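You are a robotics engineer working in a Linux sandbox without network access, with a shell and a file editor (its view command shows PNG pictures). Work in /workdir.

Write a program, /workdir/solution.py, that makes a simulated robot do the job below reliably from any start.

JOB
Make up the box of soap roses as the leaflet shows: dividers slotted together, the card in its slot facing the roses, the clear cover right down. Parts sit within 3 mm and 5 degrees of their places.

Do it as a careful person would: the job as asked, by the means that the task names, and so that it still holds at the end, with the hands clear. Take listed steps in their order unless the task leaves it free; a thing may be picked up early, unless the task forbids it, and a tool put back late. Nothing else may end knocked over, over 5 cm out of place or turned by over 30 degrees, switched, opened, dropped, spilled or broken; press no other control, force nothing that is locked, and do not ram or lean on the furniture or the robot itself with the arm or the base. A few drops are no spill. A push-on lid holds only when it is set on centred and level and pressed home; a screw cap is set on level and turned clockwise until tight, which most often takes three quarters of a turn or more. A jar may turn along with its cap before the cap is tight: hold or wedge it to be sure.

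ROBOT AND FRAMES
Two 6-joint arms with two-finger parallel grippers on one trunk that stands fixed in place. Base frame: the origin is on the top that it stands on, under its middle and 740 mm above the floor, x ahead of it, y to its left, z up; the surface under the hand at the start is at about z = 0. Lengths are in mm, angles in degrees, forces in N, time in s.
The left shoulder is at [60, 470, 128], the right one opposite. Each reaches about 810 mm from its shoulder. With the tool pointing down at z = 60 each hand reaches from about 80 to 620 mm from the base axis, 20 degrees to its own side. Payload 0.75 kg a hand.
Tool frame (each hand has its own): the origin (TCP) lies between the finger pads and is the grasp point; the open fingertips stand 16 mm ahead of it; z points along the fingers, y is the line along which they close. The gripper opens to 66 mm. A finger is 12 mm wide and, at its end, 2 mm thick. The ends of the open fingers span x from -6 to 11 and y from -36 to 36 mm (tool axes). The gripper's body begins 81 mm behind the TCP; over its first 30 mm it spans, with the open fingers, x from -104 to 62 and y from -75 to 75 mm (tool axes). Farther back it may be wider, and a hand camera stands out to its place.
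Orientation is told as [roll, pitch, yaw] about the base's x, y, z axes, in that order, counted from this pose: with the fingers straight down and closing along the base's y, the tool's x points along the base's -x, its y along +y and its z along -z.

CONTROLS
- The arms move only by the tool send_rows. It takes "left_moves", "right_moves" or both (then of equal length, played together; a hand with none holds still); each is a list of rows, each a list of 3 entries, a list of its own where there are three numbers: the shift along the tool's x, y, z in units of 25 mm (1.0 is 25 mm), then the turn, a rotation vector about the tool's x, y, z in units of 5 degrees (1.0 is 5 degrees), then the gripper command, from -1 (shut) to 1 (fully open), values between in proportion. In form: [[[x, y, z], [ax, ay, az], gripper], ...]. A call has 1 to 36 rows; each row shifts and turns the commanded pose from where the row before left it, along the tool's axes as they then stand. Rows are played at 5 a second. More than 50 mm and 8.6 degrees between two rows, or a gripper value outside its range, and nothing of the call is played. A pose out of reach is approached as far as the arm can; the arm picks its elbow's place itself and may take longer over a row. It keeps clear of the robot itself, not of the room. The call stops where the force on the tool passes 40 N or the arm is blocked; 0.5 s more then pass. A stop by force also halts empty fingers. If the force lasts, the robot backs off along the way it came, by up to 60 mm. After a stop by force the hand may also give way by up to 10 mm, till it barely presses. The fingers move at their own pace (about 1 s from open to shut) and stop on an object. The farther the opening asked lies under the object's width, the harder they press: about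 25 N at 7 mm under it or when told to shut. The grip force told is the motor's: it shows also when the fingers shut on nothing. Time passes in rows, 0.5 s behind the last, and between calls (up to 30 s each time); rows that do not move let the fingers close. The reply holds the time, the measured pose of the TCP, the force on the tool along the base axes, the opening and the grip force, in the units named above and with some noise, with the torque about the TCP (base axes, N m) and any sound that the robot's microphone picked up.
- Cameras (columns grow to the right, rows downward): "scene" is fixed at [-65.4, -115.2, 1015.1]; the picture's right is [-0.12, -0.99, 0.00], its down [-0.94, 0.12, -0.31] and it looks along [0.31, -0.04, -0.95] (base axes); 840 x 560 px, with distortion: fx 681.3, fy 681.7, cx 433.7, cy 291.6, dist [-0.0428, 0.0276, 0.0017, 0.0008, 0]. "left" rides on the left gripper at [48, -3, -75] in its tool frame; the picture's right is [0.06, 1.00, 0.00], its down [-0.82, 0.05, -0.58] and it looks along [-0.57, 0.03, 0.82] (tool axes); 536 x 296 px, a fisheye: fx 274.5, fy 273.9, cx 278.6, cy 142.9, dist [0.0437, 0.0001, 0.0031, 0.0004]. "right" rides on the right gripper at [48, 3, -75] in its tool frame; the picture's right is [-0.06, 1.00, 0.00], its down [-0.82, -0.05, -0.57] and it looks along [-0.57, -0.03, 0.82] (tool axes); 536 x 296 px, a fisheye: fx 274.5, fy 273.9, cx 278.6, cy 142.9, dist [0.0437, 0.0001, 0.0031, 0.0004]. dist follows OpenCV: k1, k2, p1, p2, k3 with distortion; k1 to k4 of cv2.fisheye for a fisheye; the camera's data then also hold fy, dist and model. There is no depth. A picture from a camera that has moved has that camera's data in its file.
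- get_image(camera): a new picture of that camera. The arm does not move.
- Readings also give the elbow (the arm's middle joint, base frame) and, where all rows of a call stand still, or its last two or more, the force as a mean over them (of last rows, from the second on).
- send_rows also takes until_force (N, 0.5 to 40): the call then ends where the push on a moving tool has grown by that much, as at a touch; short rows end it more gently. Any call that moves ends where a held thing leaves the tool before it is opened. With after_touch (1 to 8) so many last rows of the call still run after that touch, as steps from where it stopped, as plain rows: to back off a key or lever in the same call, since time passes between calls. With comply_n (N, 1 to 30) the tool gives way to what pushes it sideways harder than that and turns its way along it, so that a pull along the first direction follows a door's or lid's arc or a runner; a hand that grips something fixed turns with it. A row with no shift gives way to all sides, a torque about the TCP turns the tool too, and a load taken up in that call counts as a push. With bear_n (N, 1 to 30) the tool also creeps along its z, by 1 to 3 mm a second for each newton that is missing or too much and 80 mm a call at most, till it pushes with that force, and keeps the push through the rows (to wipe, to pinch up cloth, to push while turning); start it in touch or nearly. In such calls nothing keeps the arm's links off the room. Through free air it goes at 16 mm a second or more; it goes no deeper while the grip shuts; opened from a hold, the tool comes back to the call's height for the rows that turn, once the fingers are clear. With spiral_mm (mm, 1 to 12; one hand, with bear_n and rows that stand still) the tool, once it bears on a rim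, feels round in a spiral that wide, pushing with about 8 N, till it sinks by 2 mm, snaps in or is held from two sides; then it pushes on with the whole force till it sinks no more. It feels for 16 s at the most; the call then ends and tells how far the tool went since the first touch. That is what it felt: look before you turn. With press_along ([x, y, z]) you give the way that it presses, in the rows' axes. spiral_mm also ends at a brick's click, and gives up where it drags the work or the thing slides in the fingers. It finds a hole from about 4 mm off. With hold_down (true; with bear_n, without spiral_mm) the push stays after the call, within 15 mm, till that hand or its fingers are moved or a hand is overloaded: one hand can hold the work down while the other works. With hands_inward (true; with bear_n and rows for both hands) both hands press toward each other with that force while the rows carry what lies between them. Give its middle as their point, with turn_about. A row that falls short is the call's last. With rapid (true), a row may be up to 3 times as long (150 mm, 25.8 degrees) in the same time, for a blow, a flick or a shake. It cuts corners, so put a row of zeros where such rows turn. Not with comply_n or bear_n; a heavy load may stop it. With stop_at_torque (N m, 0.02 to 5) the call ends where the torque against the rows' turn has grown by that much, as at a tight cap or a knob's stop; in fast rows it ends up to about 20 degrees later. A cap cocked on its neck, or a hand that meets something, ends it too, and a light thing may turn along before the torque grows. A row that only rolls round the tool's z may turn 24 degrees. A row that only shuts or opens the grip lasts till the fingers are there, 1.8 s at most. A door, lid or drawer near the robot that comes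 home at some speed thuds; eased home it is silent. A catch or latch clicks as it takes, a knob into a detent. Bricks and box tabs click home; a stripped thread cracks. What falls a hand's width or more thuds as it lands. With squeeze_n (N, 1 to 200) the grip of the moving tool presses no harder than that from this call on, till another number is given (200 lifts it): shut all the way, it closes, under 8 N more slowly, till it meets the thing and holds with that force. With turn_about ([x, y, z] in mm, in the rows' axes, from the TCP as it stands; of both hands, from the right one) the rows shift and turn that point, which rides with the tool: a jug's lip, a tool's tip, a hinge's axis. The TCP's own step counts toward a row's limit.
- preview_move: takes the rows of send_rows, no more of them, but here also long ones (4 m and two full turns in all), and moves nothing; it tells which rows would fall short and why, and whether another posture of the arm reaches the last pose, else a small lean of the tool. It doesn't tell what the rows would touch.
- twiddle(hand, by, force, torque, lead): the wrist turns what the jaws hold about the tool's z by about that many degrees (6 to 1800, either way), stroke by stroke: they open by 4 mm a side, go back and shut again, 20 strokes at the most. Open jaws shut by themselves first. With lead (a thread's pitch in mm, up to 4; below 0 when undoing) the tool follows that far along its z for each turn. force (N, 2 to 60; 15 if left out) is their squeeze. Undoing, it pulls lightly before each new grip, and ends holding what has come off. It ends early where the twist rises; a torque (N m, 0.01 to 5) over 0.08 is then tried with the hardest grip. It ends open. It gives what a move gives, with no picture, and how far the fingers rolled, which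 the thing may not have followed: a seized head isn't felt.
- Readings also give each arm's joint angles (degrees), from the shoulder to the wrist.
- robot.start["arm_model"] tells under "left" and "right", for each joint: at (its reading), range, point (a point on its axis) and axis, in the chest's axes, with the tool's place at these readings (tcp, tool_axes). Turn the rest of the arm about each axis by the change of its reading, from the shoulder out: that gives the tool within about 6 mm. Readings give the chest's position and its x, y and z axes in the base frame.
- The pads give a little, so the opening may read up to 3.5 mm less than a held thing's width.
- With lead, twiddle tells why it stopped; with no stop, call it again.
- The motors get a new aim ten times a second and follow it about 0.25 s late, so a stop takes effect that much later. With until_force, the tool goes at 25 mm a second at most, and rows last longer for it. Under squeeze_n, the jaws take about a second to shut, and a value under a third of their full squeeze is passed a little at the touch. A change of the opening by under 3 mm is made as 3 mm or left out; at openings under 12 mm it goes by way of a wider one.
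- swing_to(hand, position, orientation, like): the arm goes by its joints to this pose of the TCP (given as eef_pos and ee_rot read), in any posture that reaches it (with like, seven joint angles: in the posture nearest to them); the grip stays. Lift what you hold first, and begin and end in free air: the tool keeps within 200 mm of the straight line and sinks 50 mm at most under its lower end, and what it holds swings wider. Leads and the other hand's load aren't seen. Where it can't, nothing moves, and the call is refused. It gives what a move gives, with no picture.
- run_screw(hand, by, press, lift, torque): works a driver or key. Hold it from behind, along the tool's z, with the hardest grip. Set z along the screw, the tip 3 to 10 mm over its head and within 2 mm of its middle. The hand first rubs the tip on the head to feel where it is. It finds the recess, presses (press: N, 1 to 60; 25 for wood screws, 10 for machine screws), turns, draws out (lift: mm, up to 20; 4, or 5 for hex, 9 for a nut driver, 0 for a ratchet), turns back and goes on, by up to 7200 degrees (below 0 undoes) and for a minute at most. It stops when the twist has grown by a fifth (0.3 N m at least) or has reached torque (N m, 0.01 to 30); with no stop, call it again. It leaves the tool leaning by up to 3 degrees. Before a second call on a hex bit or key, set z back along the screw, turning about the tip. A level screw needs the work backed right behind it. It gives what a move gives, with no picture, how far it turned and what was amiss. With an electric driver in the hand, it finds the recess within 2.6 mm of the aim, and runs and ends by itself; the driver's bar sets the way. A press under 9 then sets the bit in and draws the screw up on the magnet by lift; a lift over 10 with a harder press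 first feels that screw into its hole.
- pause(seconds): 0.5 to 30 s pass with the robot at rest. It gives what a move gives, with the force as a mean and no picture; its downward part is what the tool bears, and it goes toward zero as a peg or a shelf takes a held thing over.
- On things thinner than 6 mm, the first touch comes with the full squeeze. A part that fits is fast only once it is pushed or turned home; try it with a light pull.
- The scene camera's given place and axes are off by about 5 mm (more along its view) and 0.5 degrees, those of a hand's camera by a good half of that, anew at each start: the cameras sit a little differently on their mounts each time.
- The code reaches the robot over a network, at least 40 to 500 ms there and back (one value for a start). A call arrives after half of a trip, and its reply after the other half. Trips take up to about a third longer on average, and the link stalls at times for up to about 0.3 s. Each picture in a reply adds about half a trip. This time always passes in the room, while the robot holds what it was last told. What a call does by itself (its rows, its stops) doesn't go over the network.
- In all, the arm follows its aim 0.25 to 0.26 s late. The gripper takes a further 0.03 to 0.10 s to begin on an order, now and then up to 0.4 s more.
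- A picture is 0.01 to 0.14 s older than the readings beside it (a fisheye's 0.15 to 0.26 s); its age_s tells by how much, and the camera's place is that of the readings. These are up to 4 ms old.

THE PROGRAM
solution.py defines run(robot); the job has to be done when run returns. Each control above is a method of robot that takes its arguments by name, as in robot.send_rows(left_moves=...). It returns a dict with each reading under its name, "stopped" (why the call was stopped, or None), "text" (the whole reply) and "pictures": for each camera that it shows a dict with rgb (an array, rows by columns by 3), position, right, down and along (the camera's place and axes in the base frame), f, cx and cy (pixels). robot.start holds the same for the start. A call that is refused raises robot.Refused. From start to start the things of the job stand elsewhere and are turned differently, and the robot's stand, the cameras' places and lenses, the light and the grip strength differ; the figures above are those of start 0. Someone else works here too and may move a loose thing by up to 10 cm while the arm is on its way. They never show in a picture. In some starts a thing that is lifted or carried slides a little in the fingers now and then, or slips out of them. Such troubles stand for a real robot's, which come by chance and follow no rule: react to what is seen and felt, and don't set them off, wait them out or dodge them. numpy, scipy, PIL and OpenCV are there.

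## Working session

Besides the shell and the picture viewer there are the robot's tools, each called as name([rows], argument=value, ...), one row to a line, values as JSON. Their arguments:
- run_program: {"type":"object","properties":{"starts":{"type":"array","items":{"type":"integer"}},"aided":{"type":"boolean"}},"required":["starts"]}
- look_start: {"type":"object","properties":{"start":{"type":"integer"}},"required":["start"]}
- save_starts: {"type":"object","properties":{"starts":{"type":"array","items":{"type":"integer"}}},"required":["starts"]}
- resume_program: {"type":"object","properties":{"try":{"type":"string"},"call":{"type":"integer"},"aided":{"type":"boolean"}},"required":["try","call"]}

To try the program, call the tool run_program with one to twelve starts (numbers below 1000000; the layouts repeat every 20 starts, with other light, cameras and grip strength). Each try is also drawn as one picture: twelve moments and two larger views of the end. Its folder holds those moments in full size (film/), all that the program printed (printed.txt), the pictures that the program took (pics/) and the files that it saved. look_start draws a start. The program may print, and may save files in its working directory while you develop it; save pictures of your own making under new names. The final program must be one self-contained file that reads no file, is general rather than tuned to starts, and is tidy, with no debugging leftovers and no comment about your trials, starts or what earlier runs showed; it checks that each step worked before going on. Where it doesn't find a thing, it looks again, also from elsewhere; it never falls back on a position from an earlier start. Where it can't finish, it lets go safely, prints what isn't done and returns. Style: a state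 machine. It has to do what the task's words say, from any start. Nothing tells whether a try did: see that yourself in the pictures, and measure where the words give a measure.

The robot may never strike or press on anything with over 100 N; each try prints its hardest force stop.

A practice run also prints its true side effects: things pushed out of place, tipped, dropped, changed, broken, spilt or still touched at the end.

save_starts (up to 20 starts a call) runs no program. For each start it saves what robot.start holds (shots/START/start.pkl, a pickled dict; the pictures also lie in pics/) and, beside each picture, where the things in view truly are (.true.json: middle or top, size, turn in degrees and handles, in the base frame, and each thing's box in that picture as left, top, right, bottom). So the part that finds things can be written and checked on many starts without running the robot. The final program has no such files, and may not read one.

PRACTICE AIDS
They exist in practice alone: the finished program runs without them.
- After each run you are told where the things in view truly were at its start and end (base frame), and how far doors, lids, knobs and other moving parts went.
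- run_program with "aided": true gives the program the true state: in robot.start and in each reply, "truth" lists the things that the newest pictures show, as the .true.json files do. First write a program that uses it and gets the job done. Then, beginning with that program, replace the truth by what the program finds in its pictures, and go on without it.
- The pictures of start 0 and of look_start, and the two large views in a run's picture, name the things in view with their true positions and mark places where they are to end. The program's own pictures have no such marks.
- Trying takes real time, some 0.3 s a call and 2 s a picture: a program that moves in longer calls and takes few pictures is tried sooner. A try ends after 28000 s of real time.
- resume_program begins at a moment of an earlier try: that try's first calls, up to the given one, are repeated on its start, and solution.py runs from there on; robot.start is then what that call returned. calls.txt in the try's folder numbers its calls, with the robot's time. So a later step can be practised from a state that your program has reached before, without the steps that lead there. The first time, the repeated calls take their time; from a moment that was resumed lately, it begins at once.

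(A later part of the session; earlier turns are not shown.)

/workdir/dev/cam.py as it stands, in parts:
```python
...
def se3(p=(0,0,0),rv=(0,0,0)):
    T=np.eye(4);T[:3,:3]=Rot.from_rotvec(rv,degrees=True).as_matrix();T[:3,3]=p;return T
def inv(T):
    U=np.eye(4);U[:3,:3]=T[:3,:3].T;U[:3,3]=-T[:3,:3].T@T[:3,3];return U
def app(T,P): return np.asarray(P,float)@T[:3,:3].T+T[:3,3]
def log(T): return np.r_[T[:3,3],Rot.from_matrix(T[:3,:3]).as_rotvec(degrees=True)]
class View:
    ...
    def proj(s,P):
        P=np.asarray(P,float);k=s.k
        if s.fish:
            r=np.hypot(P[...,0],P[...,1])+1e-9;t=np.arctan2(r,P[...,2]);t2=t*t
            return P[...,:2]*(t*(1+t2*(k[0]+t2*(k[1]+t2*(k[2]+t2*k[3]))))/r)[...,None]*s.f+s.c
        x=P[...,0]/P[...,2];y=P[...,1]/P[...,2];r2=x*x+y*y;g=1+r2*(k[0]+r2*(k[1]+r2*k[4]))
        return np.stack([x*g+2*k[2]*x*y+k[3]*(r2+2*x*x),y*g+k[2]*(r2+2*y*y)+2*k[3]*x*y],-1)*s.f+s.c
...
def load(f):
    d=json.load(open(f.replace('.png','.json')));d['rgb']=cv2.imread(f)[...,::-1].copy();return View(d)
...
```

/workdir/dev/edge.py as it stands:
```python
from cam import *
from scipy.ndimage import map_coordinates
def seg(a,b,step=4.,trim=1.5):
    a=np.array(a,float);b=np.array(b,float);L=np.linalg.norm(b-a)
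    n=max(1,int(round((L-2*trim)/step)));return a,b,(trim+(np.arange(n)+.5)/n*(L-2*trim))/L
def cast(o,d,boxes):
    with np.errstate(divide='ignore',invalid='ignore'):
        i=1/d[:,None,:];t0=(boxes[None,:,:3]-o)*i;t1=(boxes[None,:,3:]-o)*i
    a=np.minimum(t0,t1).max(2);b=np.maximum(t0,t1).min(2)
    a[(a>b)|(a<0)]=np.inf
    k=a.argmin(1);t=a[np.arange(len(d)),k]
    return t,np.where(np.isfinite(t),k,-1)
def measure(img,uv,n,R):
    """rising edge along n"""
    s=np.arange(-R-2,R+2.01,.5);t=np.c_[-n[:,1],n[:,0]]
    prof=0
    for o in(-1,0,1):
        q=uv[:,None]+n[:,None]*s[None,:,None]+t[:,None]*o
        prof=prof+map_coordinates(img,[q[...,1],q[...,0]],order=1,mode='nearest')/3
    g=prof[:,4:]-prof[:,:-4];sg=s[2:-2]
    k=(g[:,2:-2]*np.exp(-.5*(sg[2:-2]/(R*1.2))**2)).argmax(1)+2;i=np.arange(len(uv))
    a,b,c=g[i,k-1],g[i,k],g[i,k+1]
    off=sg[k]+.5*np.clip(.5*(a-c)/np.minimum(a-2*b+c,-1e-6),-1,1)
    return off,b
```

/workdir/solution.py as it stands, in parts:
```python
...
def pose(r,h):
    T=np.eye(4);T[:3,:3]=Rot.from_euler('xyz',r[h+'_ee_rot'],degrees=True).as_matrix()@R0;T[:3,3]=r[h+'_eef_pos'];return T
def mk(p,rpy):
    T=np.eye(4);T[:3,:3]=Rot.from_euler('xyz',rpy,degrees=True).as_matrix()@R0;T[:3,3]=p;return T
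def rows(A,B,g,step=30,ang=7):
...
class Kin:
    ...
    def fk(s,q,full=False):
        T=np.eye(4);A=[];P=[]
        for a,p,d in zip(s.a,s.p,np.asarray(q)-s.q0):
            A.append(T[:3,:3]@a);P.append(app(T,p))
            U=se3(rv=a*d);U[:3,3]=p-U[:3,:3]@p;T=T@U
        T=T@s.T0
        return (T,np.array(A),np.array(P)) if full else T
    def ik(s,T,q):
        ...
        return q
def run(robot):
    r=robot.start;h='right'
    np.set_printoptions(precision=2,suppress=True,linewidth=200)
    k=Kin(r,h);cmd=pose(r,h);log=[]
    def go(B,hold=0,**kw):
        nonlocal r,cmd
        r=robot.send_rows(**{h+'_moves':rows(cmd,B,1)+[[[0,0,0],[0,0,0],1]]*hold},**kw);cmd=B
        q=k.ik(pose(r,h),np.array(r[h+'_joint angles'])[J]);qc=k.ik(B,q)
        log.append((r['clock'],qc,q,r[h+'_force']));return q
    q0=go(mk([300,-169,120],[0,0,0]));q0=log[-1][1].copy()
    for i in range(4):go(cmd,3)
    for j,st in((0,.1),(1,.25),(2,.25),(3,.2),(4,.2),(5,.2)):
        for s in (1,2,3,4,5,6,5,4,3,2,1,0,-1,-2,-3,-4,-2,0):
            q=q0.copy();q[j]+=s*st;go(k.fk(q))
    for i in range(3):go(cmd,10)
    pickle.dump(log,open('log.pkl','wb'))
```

```bash
cd /workdir; python3 - <<'E'
import pickle,numpy as np
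np.set_printoptions(precision=2,suppress=True,linewidth=220)
L=pickle.load(open('runs/005_start0/log.pkl','rb'))
q0=L[0][1]
for t,qc,q,f in L[:5]+L[-3:]:print(t,qc-q0,q-q0,f)
for j in range(6):
    S=L[5+18*j:5+18*j+18]
    print(j,'cmd',np.array([s[1][j]-q0[j] for s in S]));print('  act',np.array([s[2][j]-q0[j] for s in S]))
    print('  all end',S[-1][2]-q0, 'std',np.std([s[2] for s in S],0))
E
```

```text
1.4 [0. 0. 0. 0. 0. 0.] [-0.36 -0.08 -0.42 -0.02  0.36 -0.55] [4.1, 4.8, 2.7]
2.7 [-0.  0. -0.  0.  0. -0.] [-0.33 -0.02 -0.37 -0.02  0.25 -0.52] [3.8, 3.1, 2.3]
4.1 [-0.  0. -0.  0.  0. -0.] [-0.32 -0.04 -0.33 -0.02  0.23 -0.52] [3.9, 3.0, 1.7]
5.5 [-0. -0. -0.  0.  0. -0.] [-0.32 -0.06 -0.27 -0.02  0.18 -0.52] [3.5, 3.2, 2.5]
6.8 [-0. -0. -0.  0.  0. -0.] [-0.3  -0.07 -0.23 -0.02  0.16 -0.49] [2.7, 2.7, 1.8]
92.1 [ 0.  0.  0.  0. -0.  0.] [-0.04 -0.11  0.16  0.07 -0.14 -0.36] [1.0, 1.4, 0.5]
94.8 [ 0.  0.  0. -0. -0.  0.] [-0.03 -0.11  0.19  0.07 -0.16 -0.35] [1.1, 0.9, 0.0]
97.6 [-0. -0.  0. -0.  0. -0.] [-0.03 -0.12  0.21  0.07 -0.16 -0.36] [1.0, 1.5, -0.1]
0 cmd [ 0.1  0.2  0.3  0.4  0.5  0.6  0.5  0.4  0.3  0.2  0.1  0.  -0.1 -0.2 -0.3 -0.4 -0.2 -0. ]
  act [-0.3  -0.05 -0.03  0.24  0.28  0.42  0.42  0.42  0.41  0.42  0.27  0.27  0.12 -0.01 -0.05 -0.09 -0.1  -0.1 ]
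  all end [-0.1  -0.   -0.2  -0.07  0.28  0.03] std [0.23 0.02 0.05 0.02 0.1  0.15]
1 cmd [ 0.25  0.5   0.75  1.    1.25  1.5   1.25  1.    0.75  0.5   0.25 -0.   -0.25 -0.5  -0.75 -1.   -0.5   0.  ]
  act [-0.05  0.07  0.63  0.62  0.76  1.03  1.06  1.03  1.11  1.07  1.05  0.83  0.78  0.42  0.18 -0.2  -0.23 -0.24]
  all end [-0.02 -0.24 -0.16 -0.12  0.05  0.02] std [0.04 0.49 0.03 0.07 0.11 0.13]
2 cmd [ 0.25  0.5   0.75  1.    1.25  1.5   1.25  1.    0.75  0.5   0.25  0.   -0.25 -0.5  -0.75 -1.   -0.5   0.  ]
  act [-0.1   0.24  0.51  1.04  1.04  1.01  1.    1.05  0.9   0.63  0.37  0.2   0.17 -0.   -0.5  -0.63 -0.62 -0.11]
  all end [ 0.02 -0.16 -0.11  0.1  -0.17 -0.22] std [0.02 0.04 0.57 0.08 0.14 0.05]
3 cmd [ 0.2  0.4  0.6  0.8  1.   1.2  1.   0.8  0.6  0.4  0.2 -0.  -0.2 -0.4 -0.6 -0.8 -0.4  0. ]
  act [ 0.02  0.2   0.58  0.58  0.96  0.96  0.96  0.96  0.81  0.36  0.36  0.36 -0.17 -0.17 -0.17 -0.76 -0.46 -0.38]
  all end [-0.06 -0.07 -0.02 -0.38  0.06  0.17] std [0.04 0.03 0.03 0.53 0.08 0.12]
4 cmd [ 0.2  0.4  0.6  0.8  1.   1.2  1.   0.8  0.6  0.4  0.2  0.  -0.2 -0.4 -0.6 -0.8 -0.4  0. ]
  act [ 0.04  0.04  0.24  0.29  0.61  0.61  0.59  0.59  0.59  0.59  0.59  0.06  0.06 -0.04 -0.33 -0.33 -0.33 -0.16]
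  all end [ 0.   -0.12  0.07  0.05 -0.16  0.19] std [0.02 0.02 0.04 0.16 0.35 0.04]
5 cmd [ 0.2  0.4  0.6  0.8  1.   1.2  1.   0.8  0.6  0.4  0.2  0.  -0.2 -0.4 -0.6 -0.8 -0.4  0. ]
  act [ 0.18  0.18  0.65  0.65  1.05  1.05  1.01  1.01  0.61  0.61  0.2   0.21 -0.09 -0.09 -0.49 -0.49 -0.48 -0.36]
  all end [-0.04 -0.11  0.15  0.07 -0.12 -0.36] std [0.01 0.02 0.04 0.04 0.05 0.54]
```

```bash
cd /workdir; python3 - <<'E'
s=open('solution.py').read();s=s[:s.index('def run(')]
open('dev/head.py','w').write(s)
s+='''
def run(robot):
    r=robot.start;h='right'
    np.set_printoptions(precision=2,suppress=True,linewidth=200)
    k=Kin(r,h);cmd=pose(r,h);rng=np.random.default_rng(0)
    def path(Ts,hold=0,**kw):
        nonlocal r,cmd
        rr=[]
        for B in Ts: rr+=rows(cmd,B,1);cmd=B
        r=robot.send_rows(**{h+'_moves':rr+[[[0,0,0],[0,0,0],1]]*hold},**kw)
        return k.ik(pose(r,h),np.array(r[h+'_joint angles'])[J])
    def err(T):
        U=pose(r,h);return np.r_[U[:3,3]-T[:3,3],Rot.from_matrix(U[:3,:3]@T[:3,:3].T).as_rotvec(degrees=True)]
    q=np.array(r[h+'_joint angles'])[J]
    db=np.array([.3,.7,.6,.35,.45,.4])
    for P in ([300,-169,120],[400,-80,110]):
        T=mk(P,[0,0,40]);qt=k.ik(T,q)
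        for mode in 'ABCDE':
            q=path([k.fk(qt+rng.normal(0,2,6))]);off=np.zeros(6)
            q=path([T])
            for it in range(6):
                if mode=='A': q=path([k.fk(qt+off+db*a) for a in(-3,-3,-1.5,0)],1)
                if mode=='B': q=path([k.fk(qt+off+db*a) for a in(3,-3,2.5,-2.2,1.9,-1.6,1.3,-1,.7,-.4,0)],0)
                if mode=='C': q=path([k.fk(qt+off)],1)
                if mode=='D': q=path([k.fk(qt+off+db*a) for a in(-3,-3,-2.5,-2,-1.6,-1.2,-.8,-.4,0)],0)
                if mode=='E': q=path([k.fk(qt+off+db*a) for a in(2.4,2.4,-2,-2,1.6,1.6,-1.3,-1.3,1,1,-.7,-.7,0)],0)
                print(mode,it,err(T),q-qt,off)
                off+=(qt-q)*(.8 if it<2 else .6)
            path([cmd],12);print(' rest',err(T))
'''
open('solution.py','w').write(s)
E
```

```text
(no output)
```

run_program(starts=[0])

```text
start 0: the program ran to its end; ended at 205 s after 90 calls; force stops 0; side effects: none; picture: runs/006_start0/film.png
truly, at the start (base frame, mm): gift tray middle [296.0, -169.0, 27.0], turned -91.0 degrees; long divider middle [443.0, -170.0, 23.0], turned -91.0 degrees; short divider middle [400.0, -20.0, 23.0], turned -1.0 degrees; short divider middle [401.0, 30.0, 23.0], turned -1.0 degrees; pink soap rose middle [245.0, -18.0, 30.0], turned -91.0 degrees; purple soap rose middle [246.0, 52.0, 29.0], turned -41.0 degrees; pink soap rose middle [247.0, 122.0, 30.0], turned 9.0 degrees; purple soap rose middle [317.0, 121.0, 29.0], turned 59.0 degrees; pink soap rose middle [452.0, 119.0, 30.0], turned 109.0 degrees; purple soap rose middle [385.0, 120.0, 29.0], turned 159.0 degrees; message card middle [440.0, -385.0, 38.0], turned -91.0 degrees; clear cover middle [304.0, -504.0, 52.0], turned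 -13.0 degrees; soap rose board middle [338.0, -169.0, 9.0], turned -91.0 degrees; soap rose leaflet middle [598.0, -96.0, 133.0], turned -91.0 degrees; kraft stock box middle [688.0, 204.0, 23.0], turned -88.0 degrees
truly, at the end (base frame, mm): gift tray middle [296.0, -169.0, 27.0], turned -91.0 degrees; long divider middle [443.0, -170.0, 23.0], turned -91.0 degrees; short divider middle [400.0, -20.0, 23.0], turned -1.0 degrees; short divider middle [401.0, 30.0, 23.0], turned -1.0 degrees; pink soap rose middle [245.0, -18.0, 30.0], turned -91.0 degrees; purple soap rose middle [246.0, 52.0, 29.0], turned -41.0 degrees; pink soap rose middle [247.0, 122.0, 30.0], turned 9.0 degrees; purple soap rose middle [317.0, 121.0, 29.0], turned 59.0 degrees; pink soap rose middle [452.0, 119.0, 30.0], turned 109.0 degrees; purple soap rose middle [385.0, 120.0, 29.0], turned 159.0 degrees; message card middle [440.0, -385.0, 38.0], turned -91.0 degrees; clear cover middle [304.0, -504.0, 52.0], turned -13.0 degrees; soap rose board middle [338.0, -169.0, 9.0], turned -91.0 degrees; soap rose leaflet middle [598.0, -96.0, 133.0], turned -91.0 degrees; kraft stock box middle [688.0, 204.0, 23.0], turned -88.0 degrees
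26] [-0.13 -0.81  0.08  0.02 -0.04  0.03]
B 4 [-0.2  -1.3   1.1   0.08  0.06  0.1 ] [-0.12 -0.31  0.32  0.1  -0.03 -0.23] [-0.16 -0.73  0.24  0.12 -0.06 -0.13]
B 5 [ 0.9  -0.6   1.4  -0.01 -0.14 -0.3 ] [-0.07 -0.07 -0.14 -0.12  0.13  0.24] [-0.09 -0.55  0.05  0.06 -0.04  0.  ]
 rest [ 1.   -0.4   1.6   0.05 -0.22 -0.2 ]
C 0 [ -1.6   -1.6  -11.6   -1.54   1.06  -0.09] [ 0.1   1.35 -0.11 -0.21  0.61  0.21] [0. 0. 0. 0. 0. 0.]
C 1 [-0.3   0.7  -5.4  -0.47  0.25 -0.1 ] [ 0.12  0.67 -0.12 -0.12 -0.02  0.23] [-0.08 -1.08  0.08  0.17 -0.49 -0.17]
C 2 [ 0.1   0.9   2.2   0.42 -0.04 -0.1 ] [-0.04 -0.16 -0.14  0.25 -0.04  0.03] [-0.18 -1.62  0.18  0.26 -0.47 -0.36]
C 3 [ 0.4   1.    2.4   0.49 -0.11  0.4 ] [-0.05 -0.19 -0.14  0.24 -0.12 -0.48] [-0.15 -1.52  0.27  0.11 -0.45 -0.38]
C 4 [ 1.4   0.3   2.6   0.32 -0.38 -0.  ] [-0.07 -0.2  -0.14 -0.08 -0.15 -0.06] [-0.12 -1.41  0.35 -0.03 -0.38 -0.09]
C 5 [ 0.8  -0.2   1.6   0.18 -0.37 -0.  ] [-0.02 -0.27  0.16 -0.16 -0.27 -0.  ] [-0.08 -1.28  0.43  0.01 -0.29 -0.06]
 rest [ 0.7  -0.2   2.1   0.18 -0.37 -0.  ]
D 0 [ 3.2   0.1   3.6   0.44 -0.68 -0.  ] [-0.17 -0.21 -0.32 -0.22 -0.25 -0.15] [0. 0. 0. 0. 0. 0.]
D 1 [ 0.4   0.4   2.    0.28 -0.02  0.2 ] [-0.07 -0.11 -0.2   0.17  0.08 -0.29] [0.14 0.17 0.25 0.18 0.2  0.12]
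D 2 [ 0.2   0.2  -0.7  -0.15 -0.13 -0.  ] [ 0.07  0.11 -0.06 -0.2  -0.02  0.1 ] [0.19 0.26 0.41 0.04 0.13 0.35]
D 3 [-0.3   0.5  -0.2  -0.15 -0.13 -0.  ] [ 0.14  0.08 -0.09 -0.2   0.05  0.16] [0.15 0.19 0.45 0.16 0.15 0.29]
D 4 [ 0.4  -1.4   0.9   0.14 -0.01  0.1 ] [-0.17 -0.31  0.36  0.08 -0.17 -0.28] [0.07 0.14 0.5  0.28 0.12 0.2 ]
D 5 [-0.7   0.4  -0.5  -0.09 -0.21 -0.1 ] [ 0.17 -0.08  0.24 -0.21 -0.22  0.29] [0.17 0.33 0.29 0.23 0.22 0.36]
 rest [-1.4   0.1  -1.4  -0.22 -0.05 -0.1 ]
E 0 [-0.4   0.6  -5.8  -0.68  0.34  0.1 ] [ 0.15  0.83 -0.32 -0.19  0.23  0.07] [0. 0. 0. 0. 0. 0.]
E 1 [ 1.1   0.5   0.    0.21 -0.09 -0.1 ] [-0.08  0.09 -0.15  0.07 -0.15  0.01] [-0.12 -0.66  0.26  0.15 -0.19 -0.05]
E 2 [ 0.4  -1.2   0.7  -0.15 -0.13  0.1 ] [-0.04 -0.15  0.12 -0.2   0.06 -0.12] [-0.05 -0.73  0.38  0.1  -0.07 -0.06]
E 3 [-0.8   0.5  -2.9  -0.19  0.23  0.1 ] [ 0.09  0.29  0.05  0.05 -0.05 -0.02] [-0.03 -0.64  0.3   0.22 -0.1   0.01]
E 4 [ 1.8   0.5   0.8   0.21 -0.09  0.1 ] [-0.14  0.18 -0.46  0.07  0.07 -0.25] [-0.08 -0.82  0.27  0.19 -0.07  0.02]
E 5 [-0.4   0.9   3.    0.41 -0.18  0.1 ] [ 0.05 -0.33  0.    0.14 -0.1  -0.07] [ 0.01 -0.92  0.55  0.15 -0.11  0.17]
 rest [-0.5   0.6   3.2   0.35 -0.1   0.1 ]
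```

```bash
cd /workdir; cut -c1-88 runs/006_start0/printed.txt
```

```text
A 0 [ 1.9   0.4   5.3   0.73 -0.56  0.3 ] [-0.2  -0.62 -0.23  0.03 -0.08 -0.51] [0. 0. 0
A 1 [ 0.1  -1.   -0.6   0.01  0.14 -0.3 ] [-0.17 -0.04  0.18  0.12 -0.06  0.09] [ 0.16  
A 2 [ 0.8   0.3   0.6   0.25 -0.45  0.2 ] [ 0.04 -0.2   0.15 -0.21 -0.42 -0.1 ] [ 0.29  
A 3 [-0.9   0.3  -0.2  -0.14  0.01  0.1 ] [ 0.17  0.03  0.   -0.08  0.09  0.1 ] [ 0.27  
A 4 [ 0.1   2.    0.7  -0.17 -0.27 -0.  ] [ 0.34  0.22 -0.44 -0.33  0.18  0.44] [ 0.16  
A 5 [ 0.8  -0.5   0.8   0.15  0.13 -0.2 ] [-0.24 -0.05 -0.09  0.21  0.1  -0.11] [-0.04  
 rest [ 0.5  -1.    0.    0.03  0.28 -0.2 ]
B 0 [-0.6  -0.1  -0.7  -0.06  0.08 -0.  ] [ 0.05  0.02  0.11  0.02 -0.04  0.04] [0. 0. 0
B 1 [ 0.6   0.3  -0.2  -0.06  0.08 -0.  ] [-0.05  0.18 -0.2   0.02  0.12 -0.06] [-0.04 -
B 2 [ 1.2   0.2  -0.8  -0.22 -0.05  0.1 ] [-0.03  0.29 -0.24 -0.19  0.08 -0.07] [ 0.   -
B 3 [ 0.9  -1.8  -1.3  -0.05  0.22 -0.2 ] [-0.34  0.04  0.21  0.14 -0.07 -0.19] [ 0.02 -
B 4 [-0.4   1.6   2.6   0.12 -0.29  0.2 ] [ 0.28 -0.15 -0.32 -0.17  0.2   0.13] [ 0.23 -
B 5 [-0.5  -0.2   0.4   0.13 -0.15  0.1 ] [ 0.06 -0.23  0.23 -0.04 -0.2  -0.03] [ 0.06 -
 rest [-0.6  -0.4   0.2   0.13 -0.15  0.1 ]
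C 0 [ 6.    1.4   4.6   0.49 -0.9  -0.1 ] [-0.36  0.01 -0.93 -0.41 -0.02 -0.13] [0. 0. 0
C 1 [ 1.3  -0.1   1.    0.23  0.19  0.1 ] [-0.31  0.03 -0.25  0.31  0.16 -0.51] [ 0.29 -
C 2 [-1.5  -0.6  -1.4  -0.33  0.24  0.1 ] [ 0.13  0.09  0.16 -0.02  0.16  0.03] [ 0.54 -
C 3 [-1.4  -0.4  -1.6  -0.27  0.17  0.1 ] [ 0.15  0.08  0.21 -0.04  0.02  0.06] [ 0.46 -
C 4 [-1.4  -0.5  -1.7  -0.27  0.17  0.1 ] [ 0.14  0.07  0.24 -0.04 -0.    0.05] [ 0.37 -
C 5 [-1.5  -0.5  -1.7  -0.27  0.17  0.1 ] [ 0.15  0.06  0.26 -0.04 -0.01  0.06] [ 0.29 -
 rest [-1.5  -0.5  -1.6  -0.27  0.17  0.1 ]
D 0 [ 2.4  -0.2   4.4   0.59 -0.55  0.  ] [-0.27 -0.52 -0.18 -0.06 -0.1  -0.25] [0. 0. 0
D 1 [-0.2   0.8   0.5  -0.01 -0.14  0.1 ] [ 0.16  0.01 -0.12 -0.12  0.03  0.1 ] [0.21 0.
D 2 [ 0.1   0.7   0.5   0.12 -0.29  0.1 ] [ 0.13 -0.09  0.02 -0.17 -0.21  0.09] [0.09 0.
D 3 [ 0.2   0.4   0.6   0.06 -0.08 -0.  ] [ 0.02 -0.02 -0.09 -0.02  0.02  0.03] [0.01 0.
D 4 [ 0.8  -0.5  -1.    0.28 -0.02 -0.1 ] [-0.22 -0.07  0.29  0.17 -0.46 -0.18] [-0.01  
D 5 [-0.2   0.7   0.1   0.01  0.14 -0.  ] [ 0.03  0.12 -0.18  0.12  0.14 -0.01] [0.12 0.
 rest [-0.6   0.7  -0.7  -0.05  0.22 -0.  ]
E 0 [-0.5  -0.5  -2.3  -0.14  0.01  0.3 ] [ 0.05  0.09  0.34 -0.08 -0.32 -0.22] [0. 0. 0
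E 1 [ 1.5   0.6   0.9   0.21 -0.09  0.1 ] [-0.15  0.06 -0.26  0.06 -0.01 -0.27] [-0.04 -
E 2 [-0.3  -0.3   1.7   0.05 -0.22 -0.5 ] [ 0.08 -0.29  0.04 -0.15  0.07  0.63] [ 0.08 -
E 3 [-1.3   0.6  -2.6  -0.32  0.38  0.3 ] [ 0.16  0.4  -0.02  0.1   0.11 -0.18] [ 0.03  
E 4 [-0.3   0.5   2.    0.21 -0.09 -0.1 ] [ 0.05 -0.22 -0.11  0.06  0.11  0.13] [-0.06 -
E 5 [ 0.1   0.1  -0.2  -0.08 -0.06  0.3 ] [ 0.05  0.05 -0.03 -0.1  -0.   -0.22] [-0.1  -
 rest [ 0.   -0.1  -0.3  -0.08 -0.06  0.3 ]
A 0 [ 2.1   1.8   3.2   0.32 -0.38  0.3 ] [-0.02  0.17 -0.91 -0.08  0.24 -0.31] [0. 0. 0
A 1 [ 0.1  -1.2   0.9   0.1  -0.44 -0.3 ] [ 0.01 -0.53  0.75 -0.26 -0.58  0.34] [ 0.01 -
A 2 [-0.6   0.6   0.8   0.35 -0.1   0.3 ] [ 0.03 -0.28  0.33  0.15 -0.38 -0.28] [ 0.01  
A 3 [ 1.1   0.1   1.    0.08  0.06 -0.1 ] [-0.12  0.16 -0.46  0.1   0.29 -0.03] [-0.01  
A 4 [-0.3   0.1  -0.5  -0.21  0.09  0.  ] [ 0.06  0.16 -0.19 -0.07  0.24  0.07] [0.06 0.
A 5 [-0.4   1.3   0.6   0.14 -0.01  0.1 ] [ 0.1   0.06 -0.22  0.08  0.05 -0.01] [0.03 0.
 rest [-0.8  1.1 -0.3  0.   0.   0.2]
B 0 [-0.5   0.7  -2.7  -0.27  0.17  0.1 ] [ 0.11  0.38 -0.15 -0.05  0.07  0.02] [0. 0. 0
B 1 [ 0.4  -0.1  -2.1  -0.13  0.15  0.1 ] [-0.05  0.27 -0.06  0.03 -0.01 -0.16] [-0.09 -
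B 2 [-1.4   0.3  -5.1  -0.46  0.4   0.  ] [ 0.14  0.48  0.14 -0.   -0.02  0.14] [-0.05 -
B 3 [ 0.8   0.7   2.6   0.18 -0.37 -0.2 ] [ 0.05 -0.13 -0.27 -0.16  0.02  0.26] [-0.13 -
B 4 [-0.2  -1.3   1.1   0.08  0.06  0.1 ] [-0.12 -0.31  0.32  0.1  -0.03 -0.23] [-0.16 -
B 5 [ 0.9  -0.6   1.4  -0.01 -0.14 -0.3 ] [-0.07 -0.07 -0.14 -0.12  0.13  0.24] [-0.09 -
 rest [ 1.   -0.4   1.6   0.05 -0.22 -0.2 ]
C 0 [ -1.6   -1.6  -11.6   -1.54   1.06  -0.09] [ 0.1   1.35 -0.11 -0.21  0.61  0.21] [0
C 1 [-0.3   0.7  -5.4  -0.47  0.25 -0.1 ] [ 0.12  0.67 -0.12 -0.12 -0.02  0.23] [-0.08 -
C 2 [ 0.1   0.9   2.2   0.42 -0.04 -0.1 ] [-0.04 -0.16 -0.14  0.25 -0.04  0.03] [-0.18 -
C 3 [ 0.4   1.    2.4   0.49 -0.11  0.4 ] [-0.05 -0.19 -0.14  0.24 -0.12 -0.48] [-0.15 -
C 4 [ 1.4   0.3   2.6   0.32 -0.38 -0.  ] [-0.07 -0.2  -0.14 -0.08 -0.15 -0.06] [-0.12 -
C 5 [ 0.8  -0.2   1.6   0.18 -0.37 -0.  ] [-0.02 -0.27  0.16 -0.16 -0.27 -0.  ] [-0.08 -
 rest [ 0.7  -0.2   2.1   0.18 -0.37 -0.  ]
D 0 [ 3.2   0.1   3.6   0.44 -0.68 -0.  ] [-0.17 -0.21 -0.32 -0.22 -0.25 -0.15] [0. 0. 0
D 1 [ 0.4   0.4   2.    0.28 -0.02  0.2 ] [-0.07 -0.11 -0.2   0.17  0.08 -0.29] [0.14 0.
D 2 [ 0.2   0.2  -0.7  -0.15 -0.13 -0.  ] [ 0.07  0.11 -0.06 -0.2  -0.02  0.1 ] [0.19 0.
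D 3 [-0.3   0.5  -0.2  -0.15 -0.13 -0.  ] [ 0.14  0.08 -0.09 -0.2   0.05  0.16] [0.15 0.
D 4 [ 0.4  -1.4   0.9   0.14 -0.01  0.1 ] [-0.17 -0.31  0.36  0.08 -0.17 -0.28] [0.07 0.
D 5 [-0.7   0.4  -0.5  -0.09 -0.21 -0.1 ] [ 0.17 -0.08  0.24 -0.21 -0.22  0.29] [0.17 0.
 rest [-1.4   0.1  -1.4  -0.22 -0.05 -0.1 ]
E 0 [-0.4   0.6  -5.8  -0.68  0.34  0.1 ] [ 0.15  0.83 -0.32 -0.19  0.23  0.07] [0. 0. 0
E 1 [ 1.1   0.5   0.    0.21 -0.09 -0.1 ] [-0.08  0.09 -0.15  0.07 -0.15  0.01] [-0.12 -
E 2 [ 0.4  -1.2   0.7  -0.15 -0.13  0.1 ] [-0.04 -0.15  0.12 -0.2   0.06 -0.12] [-0.05 -
E 3 [-0.8   0.5  -2.9  -0.19  0.23  0.1 ] [ 0.09  0.29  0.05  0.05 -0.05 -0.02] [-0.03 -
E 4 [ 1.8   0.5   0.8   0.21 -0.09  0.1 ] [-0.14  0.18 -0.46  0.07  0.07 -0.25] [-0.08 -
E 5 [-0.4   0.9   3.    0.41 -0.18  0.1 ] [ 0.05 -0.33  0.    0.14 -0.1  -0.07] [ 0.01 -
 rest [-0.5   0.6   3.2   0.35 -0.1   0.1 ]
```

```bash
cd /workdir; cat > dev/fit_finger.py <<'E'
import sys;sys.path.insert(0,'/workdir/dev')
from edge import *
import pickle
from scipy.optimize import least_squares
np.set_printoptions(precision=2,suppress=True,linewidth=200)
MN={'left':se3([47.6,-2.9,-75.6],[-28.07,-26.46,83.65]),'right':se3([47.6,2.85,-74.8],[-26.88,-28.53,90.21])}
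st,L=pickle.load(open('runs/004_start0/log.pkl','rb'));E=[e for e in L if 'pic' in e]
V=[]
for i in(0,1,2,3,4,5,6,7,11,12,16,17,21,22,24,26):
    v=View(E[i]['pic']);v.w=E[i]['r']['right_gripper_width'];v.h='right';v.id=1;V.append(v)
for s in range(20):
    d=pickle.load(open(f'shots/{s}/start.pkl','rb'))
    for j,h in enumerate(('left','right')):
        v=View(d['pictures'][h]);v.w=66;v.h=h;v.id=2*s+j;V.append(v)
for v in V:v.g=v.rgb.astype(np.float32).mean(2)
G=np.array([4.5,-4.5,16,0, -6,0, 1.,22,22, 28,-42.])
def model(g,w):
    xa,xb,zt,y0,xc,yc,t,xd,yd,xe,ze=g;P=[];D=[];I=[]
    for s in(-1,1):
        for a,b,n,t0,t1,ins in(((xa,y0,zt),(xb,y0,zt),5,.2,.8,(0,1,0)),((xb,y0,zt),(xc,y0+yc,-50),24,.08,.95,(0,1,0)),((xa,y0+t,zt),(xd,y0+yd,-30),16,.06,.8,(-1,0,0)),((xe,24,ze),(xe,30,ze),5,0,1,(-1,0,0))):
            a=np.array(a,float);b=np.array(b,float);u=np.linspace(t0,t1,n)[:,None];m=np.array([1,s,1])
            P.append((a+u*(b-a)+[0,w/2,0])*m);D.append(np.tile((b-a)/np.linalg.norm(b-a)*m,(n,1)));I.append(np.tile(np.array(ins)*m,(n,1)))
    return np.vstack(P),np.vstack(D),np.vstack(I)
off=np.zeros((40,6));off[1,0]=-2.7
X=lambda v,o:inv(MN[v.h]@se3(o[:3],o[3:]))
def meas(v,R):
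    P,D,I=model(G,v.w);T=X(v,off[v.id]);uv=v.proj(app(T,P));t=v.proj(app(T,P+.1*D))-uv;t/=np.linalg.norm(t,axis=1)[:,None];n=np.c_[-t[:,1],t[:,0]]
    n*=-np.sign(((v.proj(app(T,P+.1*I))-uv)*n).sum(1))[:,None]
    i=np.where((uv[:,0]>3)&(uv[:,0]<532)&(uv[:,1]>3)&(uv[:,1]<292))[0];o,g=measure(v.g,uv[i],n[i],R);k=g>15;i=i[k]
    return i,uv[i]+n[i]*o[k,None],n[i]
def res(v,g,o,m):return ((v.proj(app(X(v,o),model(g,v.w)[0][m[0]]))-m[1])*m[2]).sum(1)
sig=np.array([3,3,3,.3,.3,.3])
for it,R in enumerate((20,15,12,8,6,4,3,3)):
    ms=[meas(v,R) for v in V];sc=max(.4,R/5)
    n=len(G)
    for inner in range(4):
        H=np.zeros((n+240,n+240));b=np.zeros(n+240)
        for v,m in zip(V,ms):
            x=np.r_[G,off[v.id]];r=res(v,G,off[v.id],m)
            Jm=np.array([(res(v,(x+d)[:n],(x+d)[n:],m)-r)/1e-4 for d in np.eye(n+6)*1e-4]).T
            w=1/(1+(r/sc)**2)/sc**2;ix=np.r_[np.arange(n),n+6*v.id+np.arange(6)]
            H[np.ix_(ix,ix)]+=Jm.T@(Jm*w[:,None]);b[ix]-=Jm.T@(r*w)
        pr=np.r_[np.full(n,.01),np.tile(1/sig**2,40)];H+=np.diag(pr);b[n:]-=pr[n:]*off.ravel()
        d=np.linalg.solve(H,b);G=G+d[:n];off+=d[n:].reshape(40,6)
    print(G)
print(off[::2].mean(0),off[::2].std(0),off[1::2].mean(0),off[1::2].std(0));print(off[:8])
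print(np.array([np.median(abs(res(v,G,off[v.id],meas(v,3)))) for v in V]))
ims=[]
for v in[V[i] for i in(0,1,3,16,20,25)]:
    im=cv2.resize(v.rgb[...,::-1],None,fx=1.4,fy=1.4)
    for p in v.proj(app(X(v,off[v.id]),model(G,v.w)[0])):cv2.circle(im,tuple(((p+.5)*1.4-.5).round().astype(int)),1,(0,0,255),-1)
    ims.append(im)
cv2.imwrite('dev/a.png',np.vstack([np.hstack(ims[i:i+2]) for i in range(0,6,2)]))
E
time python3 dev/fit_finger.py
python3 - <<'E'
import sys;sys.path.insert(0,'/workdir/dev')
from cam import *
ims=[]
for s in range(20):
    v=load(f'/workdir/shots/{s}/pics/000_scene.png');t=[t for c in('scene','right') for t in json.load(open(f'/workdir/shots/{s}/pics/000_{c}.true.json'))['things'] if 'leaflet' in t['name']][0]
    T=se3([*t['centre'][:2],0],[0,0,t['yaw']]);u,w=np.meshgrid(np.linspace(-215,215,300),np.linspace(1,0,200))
    P=app(T,np.stack([u,-96+w*140,w*265],-1));uv=v.proj(app(inv(v.T),P)).astype(np.float32)
    ims.append(cv2.remap(v.rgb[...,::-1],uv[...,0],uv[...,1],cv2.INTER_CUBIC))
cv2.imwrite('/workdir/dev/b.png',np.vstack([np.hstack(ims[i:i+5]) for i in range(0,20,5)]))
E
```

```text
[  8.76  -0.94  13.64  -0.78 -20.62   5.56   0.13  17.77  18.72  29.72 -50.73]
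[  8.38  -1.17  14.26  -0.63 -24.2    6.37   1.22  17.74  20.11  29.64 -51.51]
[  8.46  -1.32  14.44  -0.54 -24.12   6.23   1.01  17.71  20.25  29.7  -51.47]
[  8.58  -1.38  14.53  -0.49 -23.63   5.95   0.84  17.67  20.25  29.78 -51.43]
[  8.61  -1.43  14.63  -0.45 -23.27   5.73   0.72  17.67  20.13  30.07 -51.44]
[  8.7   -1.37  14.51  -0.48 -23.14   5.71   0.75  17.67  20.08  30.08 -51.46]
[  8.78  -1.2   14.19  -0.59 -23.12   5.81   0.94  17.68  20.12  30.05 -51.46]
[  8.82  -1.11  13.97  -0.66 -23.16   5.9    1.07  17.67  20.18  30.05 -51.48]
[-0.04 -0.31 -0.55 -0.01  0.23  0.02] [1.67 1.39 3.58 0.12 0.14 0.18] [ 0.08  0.3   0.55 -0.   -0.09  0.08] [2.24 1.99 3.35 0.17 0.29 0.31]
[[-1.49 -2.53  0.11  0.07  0.32 -0.36]
 [-3.01  1.76 -0.12  0.07  0.09  0.28]
 [-3.01 -0.3   3.35 -0.02  0.27  0.1 ]
 [-2.47  1.16  0.01 -0.08 -0.25  0.08]
 [-1.03 -1.09  2.12 -0.1   0.25  0.03]
 [-3.94  2.99  3.85 -0.24 -0.19  0.05]
 [ 1.    2.17 -0.68  0.11  0.3   0.37]
 [ 1.47  0.11 -6.09  0.15  0.11  0.08]]
[0.09 0.94 1.45 2.   0.37 0.37 0.27 0.22 0.21 0.29 0.15 0.11 0.13 0.09 0.11 0.12 0.06 0.11 0.1  0.08 0.12 0.08 0.06 0.06 0.09 0.08 0.07 0.07 0.08 0.07 0.07 0.07 0.07 0.08 0.07 0.06 0.11 0.08 0.08
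 0.07 0.09 0.08 0.07 0.07 0.07 0.35 0.07 0.13 0.07 0.16 0.07 0.09 0.08 0.29 0.08 0.08]
real	0m10.086s
user	0m9.818s
sys	0m0.263s
```

View /workdir/dev/a.png

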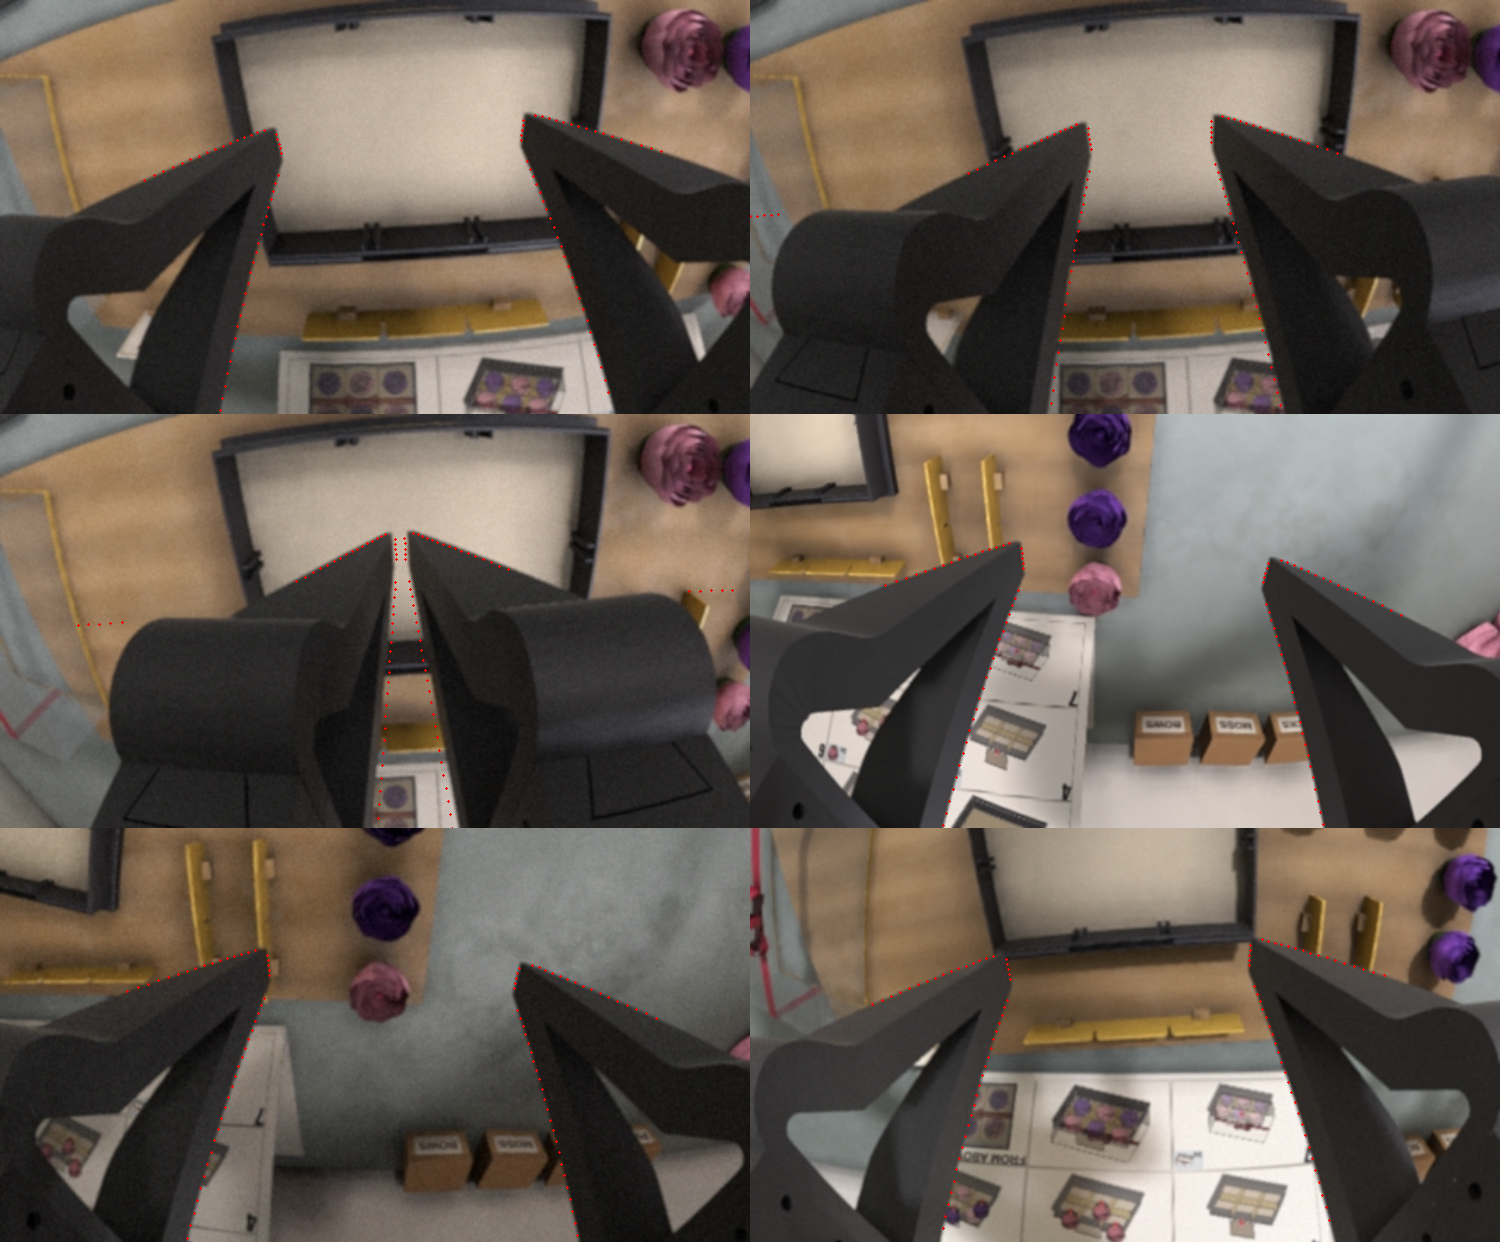

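View /workdir/dev/b.png

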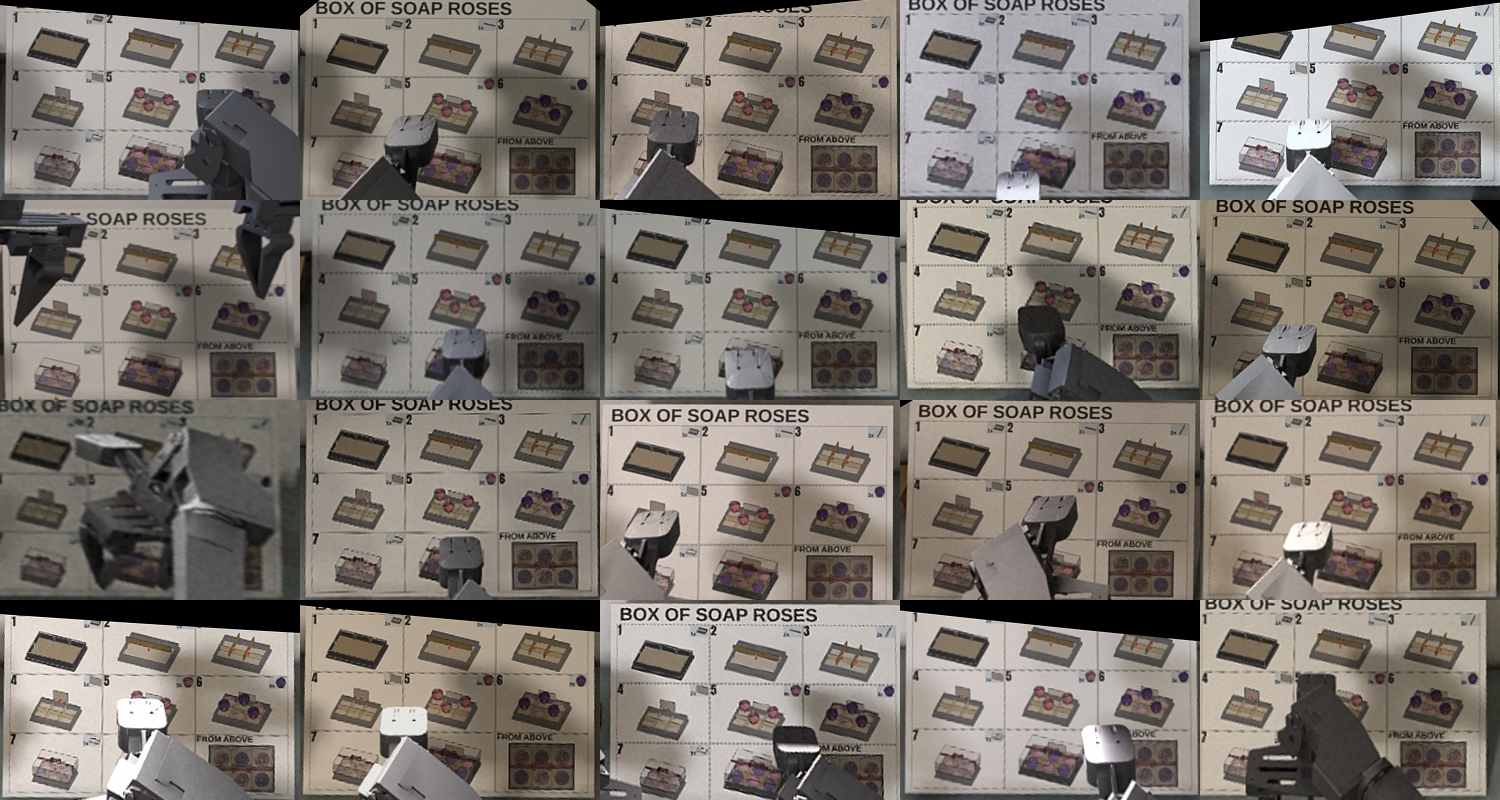

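```bash
cd /workdir; python3 - <<'E'
s=open('dev/fit_finger.py').read()
s=s.replace("G=np.array([4.5,-4.5,16,0, -6,0, 1.,22,22, 28,-42.])","G=np.array([8,-2.2,16,.4, -22,5.5, 1.,17.7,20, 30,-51.5])")
s=s.replace("((xe,24,ze),(xe,30,ze),5,0,1","((xe,10,ze),(xe,17,ze),5,0,1")
s=s.replace("w=1/(1+(r/sc)**2)/sc**2;","w=1/(1+(r/sc)**2)/sc**2*(10 if v.w<60 else 1);")
s=s.replace("(20,15,12,8,6,4,3,3)","(20,15,15,12,12,8,8,6,4,3,3,3)")
open('dev/fit_finger.py','w').write(s)
E
time python3 dev/fit_finger.py
```

```text
[  8.28  -0.93  14.22  -0.79 -25.25   6.92   1.54  17.85  20.04  29.01 -49.48]
[  8.4   -1.15  14.44  -0.72 -25.11   6.75   1.06  17.82  19.96  28.7  -48.92]
[  8.39  -1.15  14.41  -0.73 -25.08   6.75   1.1   17.85  19.92  28.86 -49.15]
[  8.47  -1.31  14.66  -0.64 -24.76   6.52   0.8   17.83  20.03  28.99 -49.21]
[  8.45  -1.35  14.75  -0.62 -24.63   6.43   0.78  17.82  20.04  29.05 -49.29]
[  8.62  -1.42  14.88  -0.56 -24.1    6.12   0.37  17.72  20.3   29.01 -49.19]
[  8.6   -1.41  14.81  -0.56 -24.     6.07   0.5   17.75  20.11  28.54 -48.7 ]
[  8.71  -1.39  14.73  -0.58 -23.8    5.99   0.45  17.75  20.05  27.52 -47.39]
[  8.8   -1.35  14.62  -0.6  -23.61   5.92   0.39  17.82  19.68  26.28 -45.94]
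[  8.86  -1.27  14.47  -0.66 -23.57   5.96   0.54  17.9   19.45  25.58 -45.13]
[  8.89  -1.2   14.35  -0.71 -23.6    6.03   0.63  17.93  19.38  24.93 -44.32]
[  8.9   -1.15  14.29  -0.74 -23.63   6.07   0.73  17.94  19.39  24.22 -43.38]
[-0.07 -0.51  0.04 -0.    0.25  0.02] [1.7  1.3  3.59 0.17 0.13 0.18] [-0.21  0.5  -0.01 -0.01 -0.08  0.04] [2.15 1.55 3.18 0.15 0.16 0.15]
[[-1.55 -2.75  0.71  0.06  0.35 -0.35]
 [-2.98  1.94  0.56  0.27  0.07  0.26]
 [-3.16 -0.59  3.97 -0.06  0.36  0.1 ]
 [-2.39  1.03  0.59 -0.01 -0.29  0.07]
 [-0.98 -1.23  2.66 -0.06  0.23  0.04]
 [-3.89  2.81  4.48 -0.16 -0.22  0.02]
 [ 1.11  1.79  0.02  0.06  0.24  0.43]
 [ 1.48 -0.27 -5.44  0.05  0.09  0.06]]
[0.28 0.95 1.5  2.24 0.29 0.3  0.27 0.49 0.5  0.28 0.31 0.32 0.31 0.32 0.34 0.32 0.08 0.36 0.15 0.08 0.13 0.1  0.1  0.11 0.12 0.09 0.1  0.07 0.09 0.12 0.1  0.07 0.08 0.08 0.08 0.08 0.14 0.09 0.08
 0.09 0.12 0.09 0.07 0.08 0.1  0.07 0.07 0.08 0.12 0.22 0.07 0.08 0.09 0.17 0.09 0.08]
real	0m14.738s
user	0m14.595s
sys	0m0.182s
```

```bash
cd /workdir; sed -i 's/for i in(0,1,2,3,4,5,6,7,11,12,16,17,21,22,24,26)/for i in(0,1,2,3,7,11,16,17,21,22,24,26)/' dev/fit_finger.py; python3 dev/fit_finger.py | tail -16
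```

```text
[  7.6   -2.44  16.68   0.12 -26.5    6.66   1.57  17.13  21.22  23.15 -42.19]
[  7.63  -2.42  16.68   0.12 -26.42   6.62   1.57  17.09  21.32  23.38 -42.53]
[  7.65  -2.42  16.69   0.11 -26.41   6.62   1.54  17.06  21.45  23.44 -42.54]
[  7.65  -2.42  16.65   0.11 -26.41   6.63   1.52  17.03  21.51  23.39 -42.51]
[  7.65  -2.42  16.63   0.11 -26.4    6.62   1.55  17.04  21.45  23.39 -42.52]
[-0.16 -0.47 -0.02  0.01  0.25  0.04] [1.72 1.36 3.64 0.16 0.14 0.18] [-0.16  0.48 -0.01 -0.03 -0.07  0.03] [2.23 1.58 3.21 0.19 0.13 0.16]
[[-1.68 -2.6   0.61  0.18  0.36 -0.31]
 [-2.94  2.1   0.12  0.34  0.04  0.28]
 [-3.23 -0.47  3.96 -0.02  0.3   0.13]
 [-2.43  0.9   0.66 -0.14 -0.25  0.07]
 [-1.18 -1.03  2.61  0.05  0.27  0.06]
 [-3.95  2.95  4.56 -0.17 -0.19  0.04]
 [ 1.02  1.94 -0.08  0.07  0.26  0.43]
 [ 1.67 -0.26 -5.62  0.05  0.06  0.07]]
[0.22 0.11 0.15 0.17 0.15 0.12 0.27 0.19 0.2  0.22 0.2  0.24 0.08 0.13 0.1  0.09 0.15 0.07 0.08 0.11 0.1  0.09 0.09 0.08 0.07 0.12 0.09 0.11 0.08 0.09 0.1  0.17 0.12 0.09 0.08 0.1  0.12 0.08 0.09
 0.06 0.09 0.14 0.08 0.07 0.11 0.2  0.07 0.13 0.09 0.31 0.11 0.08]
```

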